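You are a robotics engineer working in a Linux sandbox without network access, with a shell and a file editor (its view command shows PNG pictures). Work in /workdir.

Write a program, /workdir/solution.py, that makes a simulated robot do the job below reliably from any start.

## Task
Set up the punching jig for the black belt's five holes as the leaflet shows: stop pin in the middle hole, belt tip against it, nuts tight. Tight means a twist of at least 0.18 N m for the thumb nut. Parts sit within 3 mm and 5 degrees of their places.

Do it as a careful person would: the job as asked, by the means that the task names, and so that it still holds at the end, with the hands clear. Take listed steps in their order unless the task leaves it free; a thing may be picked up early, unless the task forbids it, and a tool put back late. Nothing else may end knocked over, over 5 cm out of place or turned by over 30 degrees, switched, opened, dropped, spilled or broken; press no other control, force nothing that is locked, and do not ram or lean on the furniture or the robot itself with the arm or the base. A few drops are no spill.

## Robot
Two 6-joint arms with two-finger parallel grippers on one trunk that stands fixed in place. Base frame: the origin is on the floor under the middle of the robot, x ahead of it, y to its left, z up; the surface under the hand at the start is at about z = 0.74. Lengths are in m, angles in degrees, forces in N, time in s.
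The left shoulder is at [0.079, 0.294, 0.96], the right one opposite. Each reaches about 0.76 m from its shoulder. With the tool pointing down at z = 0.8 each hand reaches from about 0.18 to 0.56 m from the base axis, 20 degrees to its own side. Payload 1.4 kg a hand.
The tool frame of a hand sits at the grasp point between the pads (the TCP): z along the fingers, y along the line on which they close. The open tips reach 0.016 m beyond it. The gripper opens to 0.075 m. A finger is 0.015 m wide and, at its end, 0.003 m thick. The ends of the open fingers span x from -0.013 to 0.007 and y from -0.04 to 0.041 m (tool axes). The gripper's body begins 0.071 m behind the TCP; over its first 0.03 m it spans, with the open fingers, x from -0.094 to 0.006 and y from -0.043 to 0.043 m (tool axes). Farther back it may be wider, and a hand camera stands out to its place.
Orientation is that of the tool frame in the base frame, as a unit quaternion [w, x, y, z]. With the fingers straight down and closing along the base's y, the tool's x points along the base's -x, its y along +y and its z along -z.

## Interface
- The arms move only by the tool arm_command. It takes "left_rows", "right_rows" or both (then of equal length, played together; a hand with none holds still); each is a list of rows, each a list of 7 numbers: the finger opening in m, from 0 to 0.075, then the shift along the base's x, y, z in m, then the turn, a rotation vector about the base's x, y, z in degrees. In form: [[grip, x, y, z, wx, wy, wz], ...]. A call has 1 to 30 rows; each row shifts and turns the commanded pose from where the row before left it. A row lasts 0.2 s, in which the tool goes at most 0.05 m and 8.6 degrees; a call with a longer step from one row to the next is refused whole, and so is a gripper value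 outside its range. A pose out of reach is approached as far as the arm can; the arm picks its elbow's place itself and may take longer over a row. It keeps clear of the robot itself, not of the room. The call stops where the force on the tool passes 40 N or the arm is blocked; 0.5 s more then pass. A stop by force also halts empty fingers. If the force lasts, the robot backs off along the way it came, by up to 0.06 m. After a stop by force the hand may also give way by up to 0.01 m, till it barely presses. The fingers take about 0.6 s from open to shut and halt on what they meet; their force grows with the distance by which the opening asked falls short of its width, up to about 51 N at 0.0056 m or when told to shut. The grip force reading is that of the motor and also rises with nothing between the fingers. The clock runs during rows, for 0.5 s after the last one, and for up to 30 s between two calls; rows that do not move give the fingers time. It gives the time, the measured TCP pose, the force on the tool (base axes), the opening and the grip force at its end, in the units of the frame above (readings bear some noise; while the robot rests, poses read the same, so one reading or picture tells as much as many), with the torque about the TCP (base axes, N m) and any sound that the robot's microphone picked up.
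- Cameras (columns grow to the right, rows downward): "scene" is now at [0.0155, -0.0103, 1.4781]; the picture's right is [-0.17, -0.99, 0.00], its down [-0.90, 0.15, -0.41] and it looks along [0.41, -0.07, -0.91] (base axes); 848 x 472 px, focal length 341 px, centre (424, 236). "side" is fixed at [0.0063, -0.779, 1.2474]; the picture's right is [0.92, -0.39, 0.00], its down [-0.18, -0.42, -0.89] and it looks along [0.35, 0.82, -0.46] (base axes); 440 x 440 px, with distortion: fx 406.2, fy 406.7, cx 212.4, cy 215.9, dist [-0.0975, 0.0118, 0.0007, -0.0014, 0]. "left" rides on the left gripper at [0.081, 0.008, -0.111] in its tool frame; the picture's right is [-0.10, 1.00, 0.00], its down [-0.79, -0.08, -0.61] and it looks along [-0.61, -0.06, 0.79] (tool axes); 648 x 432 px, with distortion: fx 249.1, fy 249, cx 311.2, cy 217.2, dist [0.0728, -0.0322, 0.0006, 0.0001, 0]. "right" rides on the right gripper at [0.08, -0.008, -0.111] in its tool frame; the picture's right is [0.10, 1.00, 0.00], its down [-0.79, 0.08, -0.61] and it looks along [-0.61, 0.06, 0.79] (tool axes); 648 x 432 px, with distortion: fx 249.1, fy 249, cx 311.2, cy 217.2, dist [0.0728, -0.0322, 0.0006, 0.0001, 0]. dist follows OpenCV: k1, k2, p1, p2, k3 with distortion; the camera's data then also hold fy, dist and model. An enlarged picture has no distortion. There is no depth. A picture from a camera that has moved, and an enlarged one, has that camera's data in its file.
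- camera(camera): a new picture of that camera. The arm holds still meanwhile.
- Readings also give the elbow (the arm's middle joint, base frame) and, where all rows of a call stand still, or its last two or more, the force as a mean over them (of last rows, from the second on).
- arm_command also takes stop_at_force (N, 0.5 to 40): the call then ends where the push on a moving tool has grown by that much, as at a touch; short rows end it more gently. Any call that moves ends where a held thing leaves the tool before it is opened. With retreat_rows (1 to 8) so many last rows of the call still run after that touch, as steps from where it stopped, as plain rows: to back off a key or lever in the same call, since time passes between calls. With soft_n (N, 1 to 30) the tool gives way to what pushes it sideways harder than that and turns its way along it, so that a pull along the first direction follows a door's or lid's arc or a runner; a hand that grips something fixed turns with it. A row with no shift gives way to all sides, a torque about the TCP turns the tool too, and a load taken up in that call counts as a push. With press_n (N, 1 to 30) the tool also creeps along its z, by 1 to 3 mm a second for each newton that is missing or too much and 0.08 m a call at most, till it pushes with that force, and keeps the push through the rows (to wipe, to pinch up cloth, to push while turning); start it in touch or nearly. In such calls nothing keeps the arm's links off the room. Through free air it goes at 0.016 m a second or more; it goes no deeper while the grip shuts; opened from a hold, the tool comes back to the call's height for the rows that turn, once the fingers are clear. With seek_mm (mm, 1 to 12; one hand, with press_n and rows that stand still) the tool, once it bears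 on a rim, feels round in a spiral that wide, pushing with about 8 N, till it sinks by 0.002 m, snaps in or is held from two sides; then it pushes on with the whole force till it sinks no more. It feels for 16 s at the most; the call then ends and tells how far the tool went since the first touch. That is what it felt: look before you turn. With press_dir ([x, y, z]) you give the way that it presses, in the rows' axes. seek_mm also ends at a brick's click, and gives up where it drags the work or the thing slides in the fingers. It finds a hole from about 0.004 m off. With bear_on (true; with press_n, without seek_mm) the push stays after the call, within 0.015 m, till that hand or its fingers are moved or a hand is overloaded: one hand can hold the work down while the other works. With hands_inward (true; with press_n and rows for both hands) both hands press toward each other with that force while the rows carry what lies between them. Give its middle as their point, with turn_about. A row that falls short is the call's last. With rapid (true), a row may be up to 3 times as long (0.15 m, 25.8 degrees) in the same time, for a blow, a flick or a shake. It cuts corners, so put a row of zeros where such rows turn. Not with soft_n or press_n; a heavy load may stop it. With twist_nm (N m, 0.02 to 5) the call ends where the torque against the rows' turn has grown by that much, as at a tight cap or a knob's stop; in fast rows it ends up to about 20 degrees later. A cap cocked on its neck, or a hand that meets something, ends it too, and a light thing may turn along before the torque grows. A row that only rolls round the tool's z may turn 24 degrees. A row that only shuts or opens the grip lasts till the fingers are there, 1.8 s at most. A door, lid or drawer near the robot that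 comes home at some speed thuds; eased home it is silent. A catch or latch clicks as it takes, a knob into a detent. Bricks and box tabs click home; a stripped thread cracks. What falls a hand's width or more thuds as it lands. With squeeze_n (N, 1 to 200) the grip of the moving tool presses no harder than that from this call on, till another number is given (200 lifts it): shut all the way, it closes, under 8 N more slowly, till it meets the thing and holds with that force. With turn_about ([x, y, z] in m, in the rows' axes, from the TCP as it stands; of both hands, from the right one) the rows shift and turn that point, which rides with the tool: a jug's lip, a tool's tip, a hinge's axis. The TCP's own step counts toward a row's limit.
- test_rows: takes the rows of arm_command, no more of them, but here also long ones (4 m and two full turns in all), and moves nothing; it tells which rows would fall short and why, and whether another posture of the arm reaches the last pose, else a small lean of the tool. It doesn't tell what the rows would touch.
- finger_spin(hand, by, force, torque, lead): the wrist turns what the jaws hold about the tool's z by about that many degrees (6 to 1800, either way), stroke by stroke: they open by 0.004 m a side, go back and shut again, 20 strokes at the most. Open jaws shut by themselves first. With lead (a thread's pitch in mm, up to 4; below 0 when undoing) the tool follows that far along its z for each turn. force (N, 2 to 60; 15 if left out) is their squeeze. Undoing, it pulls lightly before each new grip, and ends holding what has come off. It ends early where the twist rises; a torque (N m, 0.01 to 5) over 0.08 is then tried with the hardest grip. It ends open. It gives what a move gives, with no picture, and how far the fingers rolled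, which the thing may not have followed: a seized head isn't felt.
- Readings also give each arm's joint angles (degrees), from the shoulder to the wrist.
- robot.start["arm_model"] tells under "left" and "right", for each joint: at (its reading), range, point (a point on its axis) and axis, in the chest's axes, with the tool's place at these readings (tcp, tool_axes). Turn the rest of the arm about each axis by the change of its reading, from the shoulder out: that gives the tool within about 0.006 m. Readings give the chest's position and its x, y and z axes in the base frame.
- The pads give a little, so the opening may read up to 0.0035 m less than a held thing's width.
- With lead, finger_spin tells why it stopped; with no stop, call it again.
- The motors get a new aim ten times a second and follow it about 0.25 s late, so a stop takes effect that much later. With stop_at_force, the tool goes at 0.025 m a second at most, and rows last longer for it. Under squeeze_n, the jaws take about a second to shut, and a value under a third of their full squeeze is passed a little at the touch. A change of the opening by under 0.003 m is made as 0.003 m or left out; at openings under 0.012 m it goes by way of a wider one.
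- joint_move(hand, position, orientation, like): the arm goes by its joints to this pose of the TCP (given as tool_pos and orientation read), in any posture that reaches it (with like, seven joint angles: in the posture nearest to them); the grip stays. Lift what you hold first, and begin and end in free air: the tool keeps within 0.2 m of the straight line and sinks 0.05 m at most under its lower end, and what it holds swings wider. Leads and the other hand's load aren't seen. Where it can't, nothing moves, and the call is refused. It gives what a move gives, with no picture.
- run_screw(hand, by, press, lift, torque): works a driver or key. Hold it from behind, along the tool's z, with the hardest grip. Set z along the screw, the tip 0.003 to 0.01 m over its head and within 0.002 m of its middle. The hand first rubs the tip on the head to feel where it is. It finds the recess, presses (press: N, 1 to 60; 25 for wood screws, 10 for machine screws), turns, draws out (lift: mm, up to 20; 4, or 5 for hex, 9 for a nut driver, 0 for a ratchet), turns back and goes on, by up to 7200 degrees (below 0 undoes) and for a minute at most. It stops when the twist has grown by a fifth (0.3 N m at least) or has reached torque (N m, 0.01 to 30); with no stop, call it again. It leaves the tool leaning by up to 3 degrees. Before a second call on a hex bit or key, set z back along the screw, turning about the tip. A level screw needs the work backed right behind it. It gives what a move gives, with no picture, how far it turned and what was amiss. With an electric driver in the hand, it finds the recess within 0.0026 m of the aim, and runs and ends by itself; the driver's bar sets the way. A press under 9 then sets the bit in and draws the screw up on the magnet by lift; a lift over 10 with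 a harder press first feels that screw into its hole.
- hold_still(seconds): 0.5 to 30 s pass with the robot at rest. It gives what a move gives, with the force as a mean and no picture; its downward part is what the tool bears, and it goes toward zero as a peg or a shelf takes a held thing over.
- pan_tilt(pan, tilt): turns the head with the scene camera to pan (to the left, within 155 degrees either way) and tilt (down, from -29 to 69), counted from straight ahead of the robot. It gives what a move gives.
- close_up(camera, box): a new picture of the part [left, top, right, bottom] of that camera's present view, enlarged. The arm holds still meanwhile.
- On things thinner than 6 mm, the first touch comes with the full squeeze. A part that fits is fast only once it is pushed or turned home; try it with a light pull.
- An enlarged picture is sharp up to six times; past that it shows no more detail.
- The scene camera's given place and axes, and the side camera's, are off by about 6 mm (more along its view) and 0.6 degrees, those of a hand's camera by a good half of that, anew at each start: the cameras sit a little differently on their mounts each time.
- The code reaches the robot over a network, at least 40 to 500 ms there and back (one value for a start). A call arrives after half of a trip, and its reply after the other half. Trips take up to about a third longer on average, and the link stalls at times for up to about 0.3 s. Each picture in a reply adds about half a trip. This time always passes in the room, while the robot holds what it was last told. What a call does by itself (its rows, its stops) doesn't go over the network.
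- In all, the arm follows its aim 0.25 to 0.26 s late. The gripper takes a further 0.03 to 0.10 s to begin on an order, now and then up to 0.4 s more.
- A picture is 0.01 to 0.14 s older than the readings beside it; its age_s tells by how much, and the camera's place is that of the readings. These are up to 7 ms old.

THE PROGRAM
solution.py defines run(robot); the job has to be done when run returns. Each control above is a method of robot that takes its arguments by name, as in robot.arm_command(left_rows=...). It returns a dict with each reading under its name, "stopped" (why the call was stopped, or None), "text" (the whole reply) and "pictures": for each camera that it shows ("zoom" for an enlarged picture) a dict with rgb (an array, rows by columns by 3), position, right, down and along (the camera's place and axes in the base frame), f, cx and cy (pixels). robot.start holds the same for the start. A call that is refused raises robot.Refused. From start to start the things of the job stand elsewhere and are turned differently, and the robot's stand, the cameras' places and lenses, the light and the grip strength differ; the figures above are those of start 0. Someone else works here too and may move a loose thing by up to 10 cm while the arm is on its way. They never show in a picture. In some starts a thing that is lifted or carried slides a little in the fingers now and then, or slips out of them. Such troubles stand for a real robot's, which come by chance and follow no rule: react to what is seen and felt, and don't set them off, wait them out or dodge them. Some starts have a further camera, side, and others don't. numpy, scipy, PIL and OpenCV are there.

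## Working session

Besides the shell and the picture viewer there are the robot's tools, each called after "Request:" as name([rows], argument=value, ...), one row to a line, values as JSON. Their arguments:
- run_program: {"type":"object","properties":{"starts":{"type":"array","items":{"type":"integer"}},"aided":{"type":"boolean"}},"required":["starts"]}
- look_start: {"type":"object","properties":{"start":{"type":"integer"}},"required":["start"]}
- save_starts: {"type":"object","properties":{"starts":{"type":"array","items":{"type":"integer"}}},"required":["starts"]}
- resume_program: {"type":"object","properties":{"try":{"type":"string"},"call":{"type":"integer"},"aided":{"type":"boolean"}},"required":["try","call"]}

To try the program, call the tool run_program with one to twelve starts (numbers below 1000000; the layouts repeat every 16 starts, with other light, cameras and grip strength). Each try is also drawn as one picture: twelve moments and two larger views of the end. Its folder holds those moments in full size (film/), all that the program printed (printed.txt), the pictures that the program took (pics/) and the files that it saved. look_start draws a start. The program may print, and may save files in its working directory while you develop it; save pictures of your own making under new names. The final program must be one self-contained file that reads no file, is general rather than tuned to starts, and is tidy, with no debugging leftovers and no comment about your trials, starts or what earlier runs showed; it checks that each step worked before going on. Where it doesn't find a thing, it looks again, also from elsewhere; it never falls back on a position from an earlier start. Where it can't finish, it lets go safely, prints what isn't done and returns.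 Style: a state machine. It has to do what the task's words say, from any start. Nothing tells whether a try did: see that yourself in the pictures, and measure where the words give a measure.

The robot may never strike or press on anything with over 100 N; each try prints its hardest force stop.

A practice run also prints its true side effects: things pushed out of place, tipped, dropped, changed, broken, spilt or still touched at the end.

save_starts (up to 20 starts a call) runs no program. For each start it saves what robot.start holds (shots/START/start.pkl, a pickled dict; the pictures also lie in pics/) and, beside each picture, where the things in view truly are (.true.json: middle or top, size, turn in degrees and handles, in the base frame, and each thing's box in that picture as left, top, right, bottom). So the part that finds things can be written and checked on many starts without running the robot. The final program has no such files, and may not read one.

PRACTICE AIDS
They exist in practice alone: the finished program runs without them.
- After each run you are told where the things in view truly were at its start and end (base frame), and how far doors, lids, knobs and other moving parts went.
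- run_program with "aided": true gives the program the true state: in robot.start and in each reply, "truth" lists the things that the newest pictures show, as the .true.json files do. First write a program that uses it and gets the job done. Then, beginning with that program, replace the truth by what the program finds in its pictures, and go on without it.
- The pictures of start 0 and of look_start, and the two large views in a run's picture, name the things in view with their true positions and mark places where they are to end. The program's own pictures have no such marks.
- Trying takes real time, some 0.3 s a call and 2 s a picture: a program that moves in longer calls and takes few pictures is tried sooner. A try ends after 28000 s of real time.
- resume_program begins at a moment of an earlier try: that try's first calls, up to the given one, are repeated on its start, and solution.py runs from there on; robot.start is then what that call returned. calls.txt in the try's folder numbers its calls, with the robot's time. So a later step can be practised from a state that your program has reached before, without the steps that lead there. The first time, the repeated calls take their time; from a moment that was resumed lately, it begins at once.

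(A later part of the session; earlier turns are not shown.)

View /tmp/m.png

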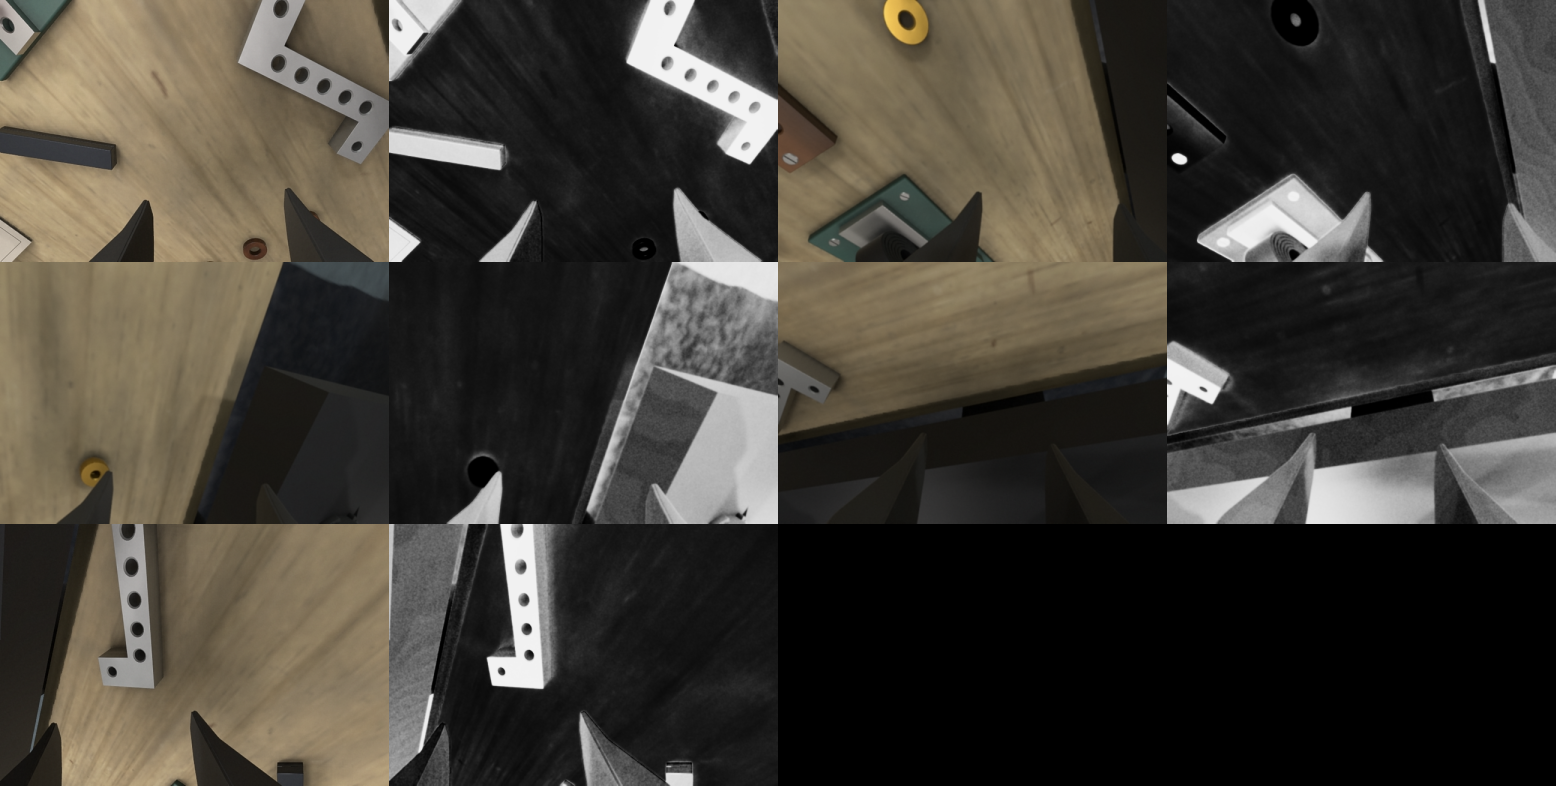

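```bash
cd /workdir && ls && wc -l src/*.py && cat src/a_geom.py src/b_parts.py
```

```text
__pycache__
debug.txt
exp
fits
pics
runs
shots
solution.py
src
start0
tools
  228 src/a_geom.py
  153 src/b_parts.py
  318 src/c_vision.py
   75 src/d_kin.py
  248 src/e_arm.py
  235 src/f_bench.py
  173 src/g_plan.py
  397 src/h_job.py
 1827 total
import copy
import itertools
import re
from collections import namedtuple

import cv2
import numpy as np
from scipy.spatial import ConvexHull
from scipy.spatial.transform import Rotation

MM = 0.001
DEG = np.pi / 180
TABLE = 0.74
UP = np.array([0.0, 0.0, 1.0])

norm = np.linalg.norm
inv = np.linalg.inv


# ---------------------------------------------------------------- poses

def pose(p=(0, 0, 0), rot=None):
    T = np.eye(4)
    T[:3, 3] = p
    if rot is not None:
        T[:3, :3] = rot
    return T


def shift(x=0.0, y=0.0, z=0.0):
    return pose((x, y, z))


def raised(T, height):
    return shift(z=height) @ T


def rotation(vector):
    return cv2.Rodrigues(np.asarray(vector, float))[0]


def rotation_vector(rot):
    return Rotation.from_matrix(rot).as_rotvec()


def turn(axis, degrees):
    return pose(rot=rotation(np.eye(3)["xyz".index(axis)] * degrees * DEG))


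def nudge(step):
    """The pose of a small step given as (shift, rotation vector)."""
    return pose(step[:3], rotation(step[3:]))


def step_of(T):
    return np.r_[T[:3, 3], rotation_vector(T[:3, :3])]


def carry_step(T):
    """The matrix that takes a step in the frame T to the frame in which T is given."""
    A = np.zeros((6, 6))
    A[:3, :3] = A[3:, 3:] = T[:3, :3]
    A[:3, 3:] = np.cross(T[:3, 3], T[:3, :3], axisb=0, axisc=0)
    return A


def apply(T, points):
    return np.asarray(points) @ T[:3, :3].T + T[:3, 3]


def unit(v):
    return v / np.maximum(norm(v, axis=-1, keepdims=True), 1e-12)


def heading(T):
    return np.arctan2(T[1, 0], T[0, 0]) / DEG


def gap(A, B):
    """Distance in m and angle in degrees between two poses."""
    return norm(A[:3, 3] - B[:3, 3]), norm(rotation_vector(A[:3, :3].T @ B[:3, :3])) / DEG


def blend(A, B, share):
    rot = rotation(share * rotation_vector(B[:3, :3] @ A[:3, :3].T)) @ A[:3, :3]
    return pose(A[:3, 3] + share * (B[:3, 3] - A[:3, 3]), rot)


def frame_along(z, p=(0, 0, 0)):
    """The frame at p whose z is the given direction, turned no more than that needs."""
    z = unit(np.asarray(z, float))
    axis = np.cross(UP, z)
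    axis = unit(axis) if norm(axis) > 1e-9 else np.array([1.0, 0, 0])
    return pose(p, rotation(axis * np.arccos(np.clip(z[2], -1, 1))))


def spread(mm, degrees):
    """A pose covariance from its standard deviations."""
    return np.diag(np.r_[np.ones(3) * mm * MM, np.ones(3) * degrees * DEG] ** 2)


# ---------------------------------------------------------------- shapes (sizes in mm)

class Solid:
    """A convex piece of one material, with the straight edges that a camera may see."""

    at = np.eye(4)
    flat = False  # a mere mark on another piece's face
    sunk = 0.0  # how far behind that face it still shows

    def __init__(self, corners, material, lines=()):
        self.corners = np.asarray(corners, float) * MM
        self.material = material
        self.lines = [(np.array(a) * MM, np.array(b) * MM) for a, b in lines]
        planes = ConvexHull(self.corners).equations
        self.planes = planes[np.unique(planes.round(6) + 0.0, axis=0, return_index=True)[1]]
        self.middle = (self.corners.min(0) + self.corners.max(0)) / 2
        self.radius = norm(self.corners - self.middle, axis=1).max()

    def edges(self, eye, spacing):
        """Points along the edges, and the edges' directions there."""
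        return sample_lines(self.lines, spacing)

    def moved(self, T):
        other = copy.copy(self)
        other.corners, other.middle = apply(T, self.corners), apply(T, self.middle)
        other.lines = [apply(T, line) for line in self.lines]
        other.planes, other.at = self.planes @ inv(T), T @ self.at
        return other

    def skin(self, spacing):
        """Points all over the surface."""
        found = []
        for a, b, c in self.corners[ConvexHull(self.corners).simplices]:
            u, v = (np.linspace(0, 1, int(max(lengths) / spacing) + 2)
                    for lengths in ((norm(b - a), norm(c - a)), (norm(c - b),)))
            found.append((a + u[:, None, None] * (b - a + v[:, None] * (c - b))).reshape(-1, 3))
        found = np.vstack(found)
        return np.vstack([self.corners, found[np.unique((found / spacing).round(), axis=0, return_index=True)[1]]])


class Round(Solid):
    """A cylinder or cone frustum round the z of the frame `at`."""

    def __init__(self, x, y, z0, z1, d0, d1, material, at=np.eye(4)):
        self.at = at @ shift(x * MM, y * MM)
        self.rims = [(z0 * MM, d0 * MM / 2), (z1 * MM, d1 * MM / 2)]
        corners = np.vstack([self.rim(z, r, 16)[0] for z, r in self.rims])
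        super().__init__(corners / MM, material)

    def rim(self, z, r, count):
        a = np.arange(count) * 2 * np.pi / count
        points = np.c_[r * np.cos(a), r * np.sin(a), np.full(count, z)]
        return apply(self.at, points), np.c_[-np.sin(a), np.cos(a), 0 * a] @ self.at[:3, :3].T

    def edges(self, eye, spacing):
        rims = self.rims[1:] if self.flat else self.rims
        found = [self.rim(z, r, max(10, int(2 * np.pi * r / spacing))) for z, r in rims]
        (z0, r0), (z1, r1) = self.rims
        e = apply(inv(self.at), eye)
        reach = (r0 + (r1 - r0) * (e[2] - z0) / (z1 - z0)) / max(np.hypot(e[0], e[1]), 1e-9)
        if not self.flat and abs(reach) < 1:
            angles = np.arctan2(e[1], e[0]) + np.arccos(reach) * np.array([-1, 1])
            found.append(sample_lines(
                [apply(self.at, [[r * np.cos(a), r * np.sin(a), z] for z, r in self.rims]) for a in angles], spacing))
        return np.vstack([f[0] for f in found]), np.vstack([f[1] for f in found])


def sample_lines(lines, spacing):
    points, directions = [np.zeros((0, 3))], [np.zeros((0, 3))]
    for a, b in lines:
        count = int(norm(b - a) / spacing)
        points.append(a + (b - a) * ((np.arange(count) + 0.5) / max(count, 1))[:, None])
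        directions.append(np.tile(unit(b - a), (count, 1)))
    return np.vstack(points), np.vstack(directions)


def prism(outline, z0, z1, material):
    low, high = ([(x, y, z) for x, y in outline] for z in (z0, z1))
    lines = [(ring[i - 1], ring[i]) for ring in (low, high) for i in range(len(ring))] + list(zip(low, high))
    return Solid(low + high, material, lines)


def box(x0, x1, y0, y1, z0, z1, material):
    return prism([(x0, y0), (x1, y0), (x1, y1), (x0, y1)], z0, z1, material)


def mark(x, y, z, diameter, material, at=np.eye(4), depth=0.0):
    """A round spot on a face, or that far under it."""
    spot = Round(x, y, z - depth - 0.1, z - depth + 0.05, diameter, diameter, material, at)
    spot.flat, spot.sunk = True, 1.8 * depth * MM
    return spot


def bore(x, y, z, mouth, diameter, at=np.eye(4), materials=("bevel", "hole")):
    """The look of a chamfered hole."""
    return [mark(x, y, z, mouth, materials[0], at), mark(x, y, z, diameter, materials[1], at, (mouth - diameter) / 2)]


def lathe(x, y, profile, material, at=np.eye(4)):
    """A turned piece from its (height, diameter) profile."""
    return [Round(x, y, z0, z1, d0, d1, material, at)
            for (z0, d0), (z1, d1) in zip(profile, profile[1:]) if z1 > z0]


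def cast(eye, rays, bodies):
    """Distance, material and normal of what each ray meets first; the table lies behind all."""
    depth = np.where(rays[:, 2] < -1e-6, (TABLE - 0.03 - eye[2]) / np.minimum(rays[:, 2], -1e-6), 9.0)
    depth = np.maximum(depth, 0.5)
    material = np.full(len(rays), "wood", object)
    normal = np.tile(UP, (len(rays), 1))
    for solids, T in bodies:
        origin, local = apply(inv(T), eye), rays @ T[:3, :3]
        for solid in solids:
            to = solid.middle - origin
            near = np.flatnonzero((local @ to) ** 2 > to @ to - solid.radius ** 2)
            if not len(near):
                continue
            slope = local[near] @ solid.planes[:, :3].T
            slope[np.abs(slope) < 1e-9] = 1e-9
            t = -(solid.planes[:, :3] @ origin + solid.planes[:, 3]) / slope
            entries = np.where(slope < 0, t, -np.inf)
            entry = entries.max(1)
            hit = (entry < np.where(slope > 0, t, np.inf).min(1)) & (entry > 0) & (entry - solid.sunk < depth[near])
            index = near[hit]
            depth[index], material[index] = entry[hit] - solid.sunk, solid.material
            normal[index] = solid.planes[entries[hit].argmax(1), :3] @ T[:3, :3].T
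    return depth, material, normal


# ---------------------------------------------------------------- the jig and its parts (sizes in mm)
# The jig's x runs along the channel from the stop to the belt's coil; its origin lies on the table
# under the pad's middle. Each part's frame is its middle, with the jig's axes when it is in place.

PLATE_TOP, BED_TOP, BLOCK_TOP, STUD_TOP = 10.0, 20.1, 24.1, 61.4
STUDS = ((-60.0, 31.0), (60.0, -31.0))
STOP_X = -114.0
HOLE_PITCH, RACK_PITCH = 22.0, 36.0
THREAD_LENGTH, THREAD_PITCH = 7.0, 1.25
TIGHT_ENOUGH, TIGHT = 0.24, 0.33  # N m on a nut: the least that is accepted, and what is aimed for
IDLE_TWIST = 0.05  # what the wrist's friction adds to the reading
EASEL_SLOPE = 2.4  # a leaflet rises no more steeply than this
SIGNS = (-1, 1)


def jig_solids():
    solids = [box(-144.7, 159.6, -49.8, 49.8, 2, PLATE_TOP, "green"),
              box(-145.1, -66.3, -13.2, 13.2, PLATE_TOP, BED_TOP, "steel"),
              box(66.3, 84.9, -13.2, 13.2, PLATE_TOP, BED_TOP, "steel"),
              box(84.9, 154.8, -22, 22, PLATE_TOP, BED_TOP, "steel")]
    for a, b in itertools.product(SIGNS, SIGNS):
        solids.append(box(30.1 * a, 84.9 * a, 14 * b, 45.8 * b, PLATE_TOP, BLOCK_TOP, "green"))
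        solids.append(mark(7 + 139 * a, 37 * b, PLATE_TOP + 0.7, 7.8, "steel"))
    for x, y in STUDS:
        solids += lathe(x, y, [(BLOCK_TOP, 7.7), (STUD_TOP - 2.8, 7.7), (STUD_TOP, 6)], "steel")
    for k in (-1, 0, 1):
        solids += bore(STOP_X + 16 * k, 0, BED_TOP, 9.8, 8.2)
    return solids


def guide_solids():
    solids = [box(-75, 75, -12, 12, -14, 14, "steel")]
    for x, y in STUDS:
        s = np.sign(x)
        solids += [box(46 * s, 75 * s, -12 * s, -44 * s, -14, 14, "steel"), *bore(x, y, 14, 11, 9)]
    for k in range(-2, 3):
        solids += bore(HOLE_PITCH * k, 0, 14, 12.6, 10.8)
    return solids


def belt_solids():
    half = [(-126, 2.3), (-117.6, 8.2), (-104.6, 12.5), (97.5, 12.5)]
    coil = shift(97.5 * MM, 0, 0.3 * MM) @ turn("x", 90)
    return [prism(half + [(x, -y) for x, y in half[::-1]], -30, -26.6, "black"),
            Round(0, 0, -12.5, 12.5, 58.7, 58.7, "black", coil)]


def nut_solids():
    solids = lathe(0, 0, [(-7, 17), (-2.7, 17), (-2.7, 25.85), (6.2, 25.85), (7, 25.15)], "brass")
    for face in (np.eye(4), turn("x", 180)):
        solids.append(mark(0, 0, 7, 10.45, "brass bore", face))
    return solids


def pin_solids():
    return (lathe(0, 0, [(-14, 6), (-13, 7.6), (-5, 7.6)], "steel")
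            + lathe(0, 0, [(-5, 16), (11, 16), (14, 13)], "red") + [mark(0, 0, 14, 13, "red top")])


def punch_solids():
    return (lathe(0, 0, [(-36, 5), (-28, 10.1), (34.7, 10.1)], "rod") + lathe(0, 0, [(34.7, 10.1), (36, 7.65)], "steel")
            + [mark(0, 0, 36, 3.85, "hole")])


class Kind:
    """What is known of a sort of thing before it is seen.

    rests: how it may lie on the table, the steadiest first. turns: the turns about its z that leave it the same.
    width: its size between the fingers, which close along its y. pinches: (x, z) of the places
    to take it by, the best first. entry: how far it goes down from the first touch to its seat.
    """

    def __init__(self, name, solids, colour, rests, turns=(0,), width=0, pinches=(), entry=0, squeeze=200):
        self.name, self.solids, self.colour, self.rests = name, solids, colour, rests
        self.turns = [turn("z", angle) for angle in turns]
        self.round = len(self.turns) > 2
        self.width, self.entry, self.squeeze = width * MM, entry * MM, squeeze
        self.pinches = [np.array([x, 0, z]) * MM for x, z in pinches]
        self.skin = np.vstack([solid.skin(4 * MM) for solid in solids if not solid.flat])


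def upright(height):
    return shift(z=height * MM)


def lying(height):
    return upright(height) @ turn("y", 90)


HALF_TURNS, ALL_TURNS = (0, 180), range(0, 360, 15)
JIG = Kind("jig", jig_solids(), "green", [upright(0)])
RACK = Kind("rack", [box(-98, 98, -19, 19, 0, 35.5, "walnut")], "walnut", [upright(0)], HALF_TURNS)
HOLDER = Kind("holder", [box(-26, 26, -19, 19, 0, 15.8, "walnut")], "walnut", [upright(0)], HALF_TURNS)
PAD = Kind("pad", [box(-65, 65, -12.5, 12.5, -4.6, 4.6, "blue")], "blue", [upright(5)], HALF_TURNS,
           25, [(x, z) for xs in ((0, -8, 8), (-40, 40)) for z in (2.5, 4, 5.5) for x in xs], 10)
PIN = Kind("stop pin", pin_solids(), "red", [lying(8), upright(14), upright(14) @ turn("y", 180)], ALL_TURNS,
           16, [(0, 3), (0, 6), (-2.5, 4), (2.5, 4), (-2.5, 8), (2.5, 8)], 9)
BELT = Kind("belt", belt_solids(), "black", [upright(30)], (0,), 25, [(97.5, 10), (97.5, 18)], 4, 35)
GUIDE = Kind("guide", guide_solids(), "steel", [upright(14)], HALF_TURNS, 24, [(0, -3), (0, 3)], 37.5)
NUT = Kind("thumb nut", nut_solids(), "brass", [upright(7), lying(13)], ALL_TURNS,
           26, [(0, 1.5), (0, 3), (0, 4.5)], 9.5)
PUNCH = Kind("punch", punch_solids(), "rod", [lying(5)], ALL_TURNS, 10,
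             [(0, 20), (0, 24), (0, 28), (-5, 24), (5, 24)], 29)
BAR = Kind("striking bar", [box(-56, 56, -11, 11, -9, 9, "black")], "black", [upright(9)], HALF_TURNS,
           22, [(0, 0), (0, 3), (0, 5)], 8)


# ---------------------------------------------------------------- the hand (sizes in mm, tool frame)

FULL_OPENING = 0.075
FINGER_FRONT = 6.1
# z, x of the back edge, thickness
FINGER_SECTIONS = ((16, -6.4, 2.74), (-11.35, -26.8, 7.68), (-45, -40.4, 21.8))
PINCH = np.array([-1.0, 0.0, 11.0]) * MM  # the middle of the pads' ends


def finger_solids(opening, material="hand", sections=FINGER_SECTIONS):
    solids, inner = [], opening / MM / 2 + 0.13
    for s in SIGNS:
        rings = [[(FINGER_FRONT, s * inner, z), (FINGER_FRONT, s * (inner + thick), z),
                  (back, s * (inner + thick), z), (back, s * inner, z)] for z, back, thick in sections]
        for a, b in zip(rings, rings[1:]):
            tip = [(a[0], a[1]), (a[0], a[3])] if a is rings[0] else []
            solids.append(Solid(a + b, material, [(a[1], b[1]), (a[3], b[3])] + tip))
    return solids


def hand_solids(opening):
    return finger_solids(opening) + [box(-97, 6, -45, 45, -90, -58, "hand")]


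def hand_skins():
    """Points on the right finger, shut, and on the rest of the hand with some room round it."""
    fingers = finger_solids(0, sections=((16, -7, 3), (-11.35, -28, 8), (-27, -45, 14), (-39, -61, 20),
                                         (-46, -77, 23), (-50, -99, 26), (-64, -99, 26)))
    finger = np.vstack([solid.skin((2.5 if k == 0 else 7) * MM) for k, solid in enumerate(fingers[6:])])
    body = [box(-101, 9, -47, 47, -92, -58, "hand"), box(-15, 75, -16, 16, -135, -108, "hand"),
            box(60, 108, -28, 28, -142, -98, "hand"), box(-90, 2, -46, 46, -260, -92, "hand")]
    return finger, np.vstack([solid.skin(spacing * MM) for solid, spacing in zip(body, (8, 12, 10, 22))])


FINGER_SKIN, BODY_SKIN = hand_skins()


def hand_skin(opening):
    finger = FINGER_SKIN + (0, opening / 2, 0)
    return np.vstack([finger, finger * (1, -1, 1), BODY_SKIN])


OPEN_HAND = hand_skin(FULL_OPENING)
TRUNK = [box(-100, 166, -440, 440, 820, 880, "hand")]  # the slab that the arms stand on, in the base frame
```

```bash
cd /workdir && cat src/c_vision.py
```

```text
# ---------------------------------------------------------------- seeing

# Colours are compared as logarithms (brightness, red-green, yellow-blue), so that the step across
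# an edge doesn't depend on the exposure or the colour cast.
TO_TONE = np.array([[1 / 3, 1 / 3, 1 / 3], [1, -1, 0], [0.5, 0.5, -1]], np.float32)

# material: its tone against the table's, and how much its brightness varies with the light
TONES = {
    "wood": (0.0, 0.0, 0.0, 0.15),
    "green": (-0.65, -0.50, -0.50, 0.25),
    "steel": (0.1, -0.10, -0.30, 0.45),
    "bevel": (-0.5, -0.10, -0.30, 0.45),
    "finger": (-1.2, -0.10, -0.35, 0.4),
    "rod": (-0.4, -0.03, -0.18, 0.45),
    "brass bore": (-1.0, 0.15, 0.5, 0.45),
    "hole": (-1.3, -0.15, -0.35, 0.5),
    "blue": (-0.15, -0.62, -0.88, 0.25),
    "red": (-0.7, 1.0, 0.38, 0.3),
    "red top": (-0.5, 0.7, 0.15, 0.4),
    "brass": (-0.2, 0.13, 0.66, 0.6),
    "black": (-0.9, -0.11, -0.34, 0.4),
    "walnut": (-0.7, 0.22, 0.17, 0.3),
    "hand": (-1.2, -0.10, -0.35, 0.4),
}
SHADE = 0.35
SEEN = 0.45  # the quality from which a fit is believed

Fit = namedtuple("Fit", "pose cov quality count")
Edges = namedtuple("Edges", "view points directions step slack typed")


class View:
    """A picture and its camera, whose pose may be given in place of the one that came with it."""

    def __init__(self, picture, camera=None):
        self.rgb = np.asarray(picture["rgb"])
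        self.size = np.array(self.rgb.shape[1::-1])
        self.f = np.array([picture["f"], picture.get("fy", picture["f"])], float)
        self.centre = np.array([picture["cx"], picture["cy"]], float) - 0.5
        self.dist = np.asarray(picture.get("dist", np.zeros(5)), float)
        self.camera = camera_pose(picture) if camera is None else camera
        self.tone = np.log(self.rgb.astype(np.float32) + 10) @ TO_TONE.T

    @property
    def eye(self):
        return self.camera[:3, 3]

    def project(self, points):
        local = (np.asarray(points) - self.eye) @ self.camera[:3, :3]
        xy = np.clip(local[..., :2] / np.maximum(local[..., 2:], 1e-3), -1.6, 1.6)
        k1, k2, p1, p2, _ = self.dist
        x, y, r2 = xy[..., 0], xy[..., 1], np.minimum((xy ** 2).sum(-1), 2.6)
        gain = 1 + k1 * r2 + k2 * r2 ** 2
        bent = np.stack([x * gain + 2 * p1 * x * y + p2 * (r2 + 2 * x * x),
                         y * gain + 2 * p2 * x * y + p1 * (r2 + 2 * y * y)], -1)
        return bent * self.f + self.centre

    def inside(self, uv, margin=0):
        return np.all((uv >= margin) & (uv <= self.size - 1 - margin), axis=-1)

    def pixel(self, point):
        """The size in m of one pixel at that point."""
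        return max((point - self.eye) @ self.camera[:3, 2], 0.03) / self.f[0]


def camera_pose(picture):
    axes = np.column_stack([picture["right"], picture["down"], picture["along"]])
    return pose(picture["position"], Rotation.from_matrix(axes).as_matrix())


def lookup(image, uv):
    flat = uv.reshape(-1, uv.shape[-2], 2).astype(np.float32)
    return cv2.remap(image, flat, None, cv2.INTER_LINEAR, borderMode=cv2.BORDER_REPLICATE).reshape(*uv.shape[:-1], -1)


def visible_edges(view, solids, T, others, most=2400):
    """Edge points of a body that the view should show, each with the change of tone across it."""
    eye = apply(inv(T), view.eye)
    found = [np.zeros((0, 7))]
    for solid in solids:
        middle = apply(T, solid.middle)
        pixel = view.pixel(middle)
        if view.inside(view.project(middle), -1.5 * solid.radius / pixel):
            points, directions = solid.edges(eye, max(3 * pixel, min(8 * pixel, solid.radius / 8)))
            found.append(np.c_[points, directions, np.full(len(points), solid.sunk)])
    found = np.vstack(found)
    found = found[view.inside(view.project(apply(T, found[:, :3])), 6)]
    found = found[np.linspace(0, len(found) - 1, min(len(found), most)).astype(int)]
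    points, directions = found[:, :3], found[:, 3:6]

    rays = apply(T, points) - view.eye
    distance, rays = norm(rays, axis=1) - found[:, 6], unit(rays)
    across = np.cross(rays, directions @ T[:3, :3].T)
    side = unit(across) * 2.0 / view.f[0]
    bodies = [(solids, T)] + list(others)
    depth = cast(view.eye, rays, bodies)[0]
    keep = np.flatnonzero((depth > distance - 0.4 * MM) & (norm(across, axis=1) > 0.3))
    (d0, m0, n0), (d1, m1, n1) = (cast(view.eye, unit(rays[keep] + s * side[keep]), bodies) for s in (-1, 1))
    typed = m0 != m1
    real = (typed | ((n0 * n1).sum(1) < 0.8)) & (m0 != "hand") & (m1 != "hand")
    real &= np.minimum(d0, d1) > distance[keep] - (3 * MM + 8 * distance[keep] / view.f[0]) / norm(across[keep], axis=1)
    t0, t1 = (np.array([TONES[name] for name in m]).reshape(-1, 4) for m in (m0, m1))
    step = t1[:, :3] - t0[:, :3]
    step[:, 0] += SHADE * (n1[:, 2] - n0[:, 2])
    slack = np.hypot(t0[:, 3], t1[:, 3])
    return Edges(view, points[keep][real], directions[keep][real], step[real], slack[real], typed[real])


def edge_normals(edges, T):
    """Where the edge points fall in the picture, and the unit normals of the edges there."""
    world = apply(T, edges.points)
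    uv = edges.view.project(world)
    along = unit(edges.view.project(world + 0.1 * MM * edges.directions @ T[:3, :3].T) - uv)
    return uv, np.c_[-along[:, 1], along[:, 0]]


def edge_match(edges, step):
    """0 to 1: how well measured steps of tone (edge, trial, 3) agree with the expected ones."""
    expected = edges.step[:, None, :]
    colour = norm(edges.step[:, 1:], axis=1)[:, None]
    off = step - 0.8 * expected
    light = (off[..., 0] / (edges.slack[:, None] + 0.3 * np.abs(expected[..., 0]) + 0.5 * colour)) ** 2
    hue = (off[..., 1:] ** 2).sum(-1) / (0.12 + 0.35 * colour) ** 2
    strength = (step ** 2).sum(-1)
    return strength / (strength + 0.12 ** 2) * np.exp(-0.5 * hue) / (1 + light / 3) ** 2


def best_shift(edges, T, reach):
    """The shift in the picture, up to reach pixels, under which the edges match best, and that match."""
    pick = np.linspace(0, len(edges.points) - 1, min(len(edges.points), 250)).astype(int)
    edges = Edges(edges.view, *(a[pick] for a in edges[1:]))
    uv, normal = edge_normals(edges, T)
    stride = max(1.5, reach / 14)
    tone = cv2.GaussianBlur(edges.view.tone, (0, 0), 0.5 * stride)
    ticks = np.arange(-reach, reach + 1e-6, stride)
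    shifts = np.array([s for s in itertools.product(ticks, ticks) if norm(s) <= reach])
    at, half = uv[:, None] + shifts, max(2.0, 1.1 * stride) * normal[:, None]
    match = edge_match(edges, lookup(tone, at + half) - lookup(tone, at - half)) * edges.view.inside(at)
    score = np.average(match, axis=0, weights=0.3 + edges.typed) * (1 - 0.1 * (norm(shifts, axis=1) / reach) ** 2)
    return shifts[score.argmax()], score.max(), stride


def edge_offsets(edges, T, reach):
    """For each edge point: how far along its normal the matching edge lies, and how well it matches."""
    uv, normal = edge_normals(edges, T)
    ticks = np.arange(-int(reach) - 4, int(reach) + 5)
    line = uv[:, None] + ticks[:, None] * normal[:, None]
    along = np.c_[normal[:, 1], -normal[:, 0]][:, None]
    profile = sum(lookup(edges.view.tone, line + k * along) for k in (-1.5, 0, 1.5)) / 3
    slope = norm(profile[:, 4:-2] - profile[:, 2:-4], axis=-1)
    before, here, after = slope[:, :-2], slope[:, 1:-1], slope[:, 2:]
    match = edge_match(edges, (profile[:, 7:-1] + profile[:, 6:-2] - profile[:, 2:-6] - profile[:, 1:-7]) / 2)
    match = match * ((here >= before) & (here > after) & edges.view.inside(line[:, 4:-4], 2))
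    ticks = ticks[4:-4]
    rank = match * np.sqrt(here / (here.max(1, keepdims=True) + 1e-6)) * np.exp(-0.5 * (ticks / (0.8 * reach)) ** 2)
    row, best = np.arange(len(uv)), rank.argmax(1)
    a, b, c = before[row, best], here[row, best], after[row, best]
    fraction = np.clip(0.5 * (a - c) / np.minimum(a - 2 * b + c, -1e-6), -0.5, 0.5)
    return ticks[best] + fraction, match[row, best]


def edge_jacobian(edges, T):
    """Pixels that each edge point moves along its normal for a step of the body."""
    uv, normal = edge_normals(edges, T)
    moved = [edges.view.project(apply(T @ nudge(1e-5 * e), edges.points)) for e in np.eye(6)]
    return np.stack([((m - uv) * normal).sum(1) for m in moved], 1) / 1e-5


def agreement(normals, agrees, weights):
    """0 to 1: how well the edges agree, as a whole and in the direction in which they do so least."""
    shown, matched = (normals.T @ (normals * w[:, None]) + np.eye(3) for w in (weights, weights * agrees))
    return np.sqrt(np.average(agrees, weights=weights) * np.linalg.eigvals(inv(shown) @ matched).real.min())


def fit(views, solids, T0, cov, others=()):
    """Fit a body's edges to the views, from the pose T0 with that covariance (in the body's frame)."""
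    def gather(T):
        found = (visible_edges(view, solids, T, others) for view in views)
        return [edges for edges in found if len(edges.points) > 8]

    T, sets = T0, gather(T0)
    if not sets:
        return Fit(T0, cov, 0.0, 0)
    main = max(sets, key=lambda edges: len(edges.points))
    middle = main.points.mean(0)
    J = np.stack([main.view.project(apply(T0 @ nudge(1e-5 * e), middle)) - main.view.project(apply(T0, middle))
                  for e in np.eye(6)], 1) / 1e-5
    reach = 2.5 * np.sqrt(np.linalg.eigvalsh(J @ cov @ J.T).max())
    remaining = cov
    if reach > 6:
        offset, _, stride = best_shift(main, T0, min(reach, 120))
        gain = cov @ J.T @ inv(J @ cov @ J.T + np.eye(2) * stride ** 2 / 4)
        T, remaining = T0 @ nudge(gain @ offset), cov - gain @ J @ cov
        sets = gather(T)
    doubt = max([np.sqrt(np.einsum("ij,jk,ik->i", j, remaining, j)).mean()
                 for j in (edge_jacobian(edges, T) for edges in sets)], default=0)
    reaches = [r for r in (20, 14, 10, 7, 5) if r < 4 * doubt + 4] + [4, 3, 3]
    prior = inv(cov + 1e-12 * np.eye(6))
    information = prior
    for k, reach in enumerate(reaches):
        if k in (2, len(reaches) - 2):
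            sets = gather(T)
        if not sets:
            return Fit(T0, cov, 0.0, 0)
        offset, match = np.hstack([edge_offsets(edges, T, reach) for edges in sets])
        J = np.vstack([edge_jacobian(edges, T) for edges in sets])
        typed = np.hstack([edges.typed for edges in sets])
        strength = match * (0.4 + 0.6 * typed) * min(1, 12 / np.sqrt(len(J)))
        drift, step = step_of(inv(T0) @ T), np.zeros(6)
        for scale in (0.6 * reach, 0.4 * reach, 0.3 * reach, 0.25 * reach):
            weight = strength / (1 + ((offset - J @ step) / scale) ** 2) ** 2 / max(1, reach / 4) ** 2
            information = prior + J.T @ (J * weight[:, None])
            step = np.linalg.solve(information, J.T @ (weight * offset) - prior @ drift)
        T = T @ nudge(step)
    agrees = np.minimum(match / 0.35, 1) * np.exp(-0.5 * ((offset - J @ step) / 1.5) ** 2)
    return Fit(T, inv(information), agreement(unit(J[:, :3]), agrees, 0.2 + typed), len(J))


# ---------------------------------------------------------------- searching

def table_tone(view):
    spots = np.array([(x, y, TABLE) for x in np.arange(0.25, 0.66, 0.01) for y in np.arange(-0.6, 0.6, 0.01)])
    uv = view.project(spots)
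    uv = uv[view.inside(uv)]
    tones = lookup(view.tone, uv[None])[0] if len(uv) > 30 else view.tone.reshape(-1, 3)
    return np.median(tones[tones[:, 2] >= np.percentile(tones[:, 2], 35)], axis=0)


def likeness(view, material):
    """For each pixel, from 0 to 1: that it shows the material and not the table."""
    tone = cv2.GaussianBlur(view.tone, (0, 0), 0.8) - table_tone(view)

    def chance(name):
        *mean, slack = TONES[name]
        off = (tone - np.float32(mean)) / np.float32([slack + 0.1, *[0.08 + 0.2 * norm(mean[1:])] * 2])
        return np.exp(-0.5 * (off ** 2).sum(-1))

    own = chance(material)
    return own / (own + chance("wood") + 0.05)


def change(view, earlier):
    """For each pixel, from 0 to 1: that it shows something else than in the earlier view."""
    step = cv2.GaussianBlur(view.tone - earlier.tone, (0, 0), 0.8)
    step = ((step - np.median(step, axis=(0, 1))) ** 2 @ np.float32([1, 3, 3])) ** 2
    return step / (step + 0.25 ** 4)


def silhouette(view, solids, T, corner, size):
    """The mask of a body in the part of the picture that begins at the corner."""
    mask = np.zeros(size[::-1], np.uint8)
    for solid in solids:
        uv = (view.project(apply(T, solid.corners)) - corner) * 8
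        cv2.fillConvexPoly(mask, cv2.convexHull(uv.astype(np.int32)), 1, shift=3)
    return mask


def on_table(view, uv, height):
    """The point of the table over which that pixel's ray passes at that height."""
    ray = view.camera[:3, :3] @ np.r_[(uv - view.centre) / view.f, 1]
    return view.eye + ray * (TABLE + height - view.eye[2]) / min(ray[2], -0.05) - UP * height


def match_outline(view, like, solids, T, patch):
    """Slide the body's outline over a patch of the likeness; the best score and the pose there."""
    uv = view.project(apply(T, np.vstack([solid.corners for solid in solids])))
    rim = max(2, int(4 * MM / view.pixel(T[:3, 3])))
    corner = np.floor(uv.min(0)).astype(int) - rim
    size = np.ceil(uv.max(0)).astype(int) + rim + 1 - corner
    inner = silhouette(view, solids, T, corner, size)
    ring = cv2.dilate(inner, np.ones((2 * rim + 1,) * 2, np.uint8)) - inner
    template = (inner / max(inner.sum(), 1) - ring / max(ring.sum(), 1)).astype(np.float32)
    (left, top), extent = patch[:2] - size // 2, patch[2:] + size
    area = cv2.warpAffine(like, np.float32([[1, 0, -left], [0, 1, -top]]), tuple(int(v) for v in extent))
    _, score, _, place = cv2.minMaxLoc(cv2.matchTemplate(area, template, cv2.TM_CCORR))
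    middle = view.project(T[:3, 3]) + (left, top) + place - corner
    return score, pose(on_table(view, middle, T[2, 3] - TABLE) + UP * (T[2, 3] - TABLE), T[:3, :3])


def search(view, like, kind, solids, known):
    """Rough poses, with scores, at which the outline of the solids covers a patch of the likeness."""
    blobs = cv2.morphologyEx((like > 0.5).astype(np.uint8), cv2.MORPH_CLOSE, np.ones((3, 3), np.uint8))
    _, _, patches, middles = cv2.connectedComponentsWithStats(blobs)
    found = []
    for patch, uv in zip(patches[1:], middles[1:]):
        if patch[4] < 20:
            continue
        ray = unit(on_table(view, uv, 0) - view.eye)
        ground = max((view.eye + ray * cast(view.eye, ray[None], known)[0])[2] - TABLE, 0)
        for rest in (raised(rest, ground) for rest in kind.rests):
            spot = on_table(view, uv, rest[2, 3])
            if not (0.1 < spot[0] < 0.8 and abs(spot[1]) < 0.75 and ground < 0.07):
                continue
            if not 0.15 < patch[4] / max(silhouette(view, solids, pose(spot) @ rest, np.zeros(2), view.size).sum(), 1) < 6:
                continue
            yaws = (np.arange(0, 360, 15) if abs(rest[2, 2]) < 0.5 else [0]) if kind.round \
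                else np.arange(0, 360 / len(kind.turns), 5)
            tried = [match_outline(view, like, solids, pose(spot) @ turn("z", yaw) @ rest, patch[:4]) for yaw in yaws]
            scores = np.array([score for score, _ in tried])
            peaks = (scores >= np.roll(scores, 1)) & (scores >= np.roll(scores, -1)) & (scores > 0.8 * scores.max())
            found += [tried[k] for k in np.flatnonzero(peaks) if scores[k] > 0.2]
    return found


def search_colour(view, kind, known):
    """Where the view shows the kind's colour, outside the known bodies."""
    like = likeness(view, kind.colour)
    for solids, T in known:
        like *= 1 - silhouette(view, solids, T, np.zeros(2), view.size)
    return search(view, like, kind, [solid for solid in kind.solids if solid.material == kind.colour], [])


def world_spread(T, mm, degrees):
    """The covariance, in the body's frame, of doubts given along the base's axes."""
    A = carry_step(pose(rot=T[:3, :3].T))
    return A @ spread(np.asarray(mm), np.asarray(degrees)) @ A.T
```

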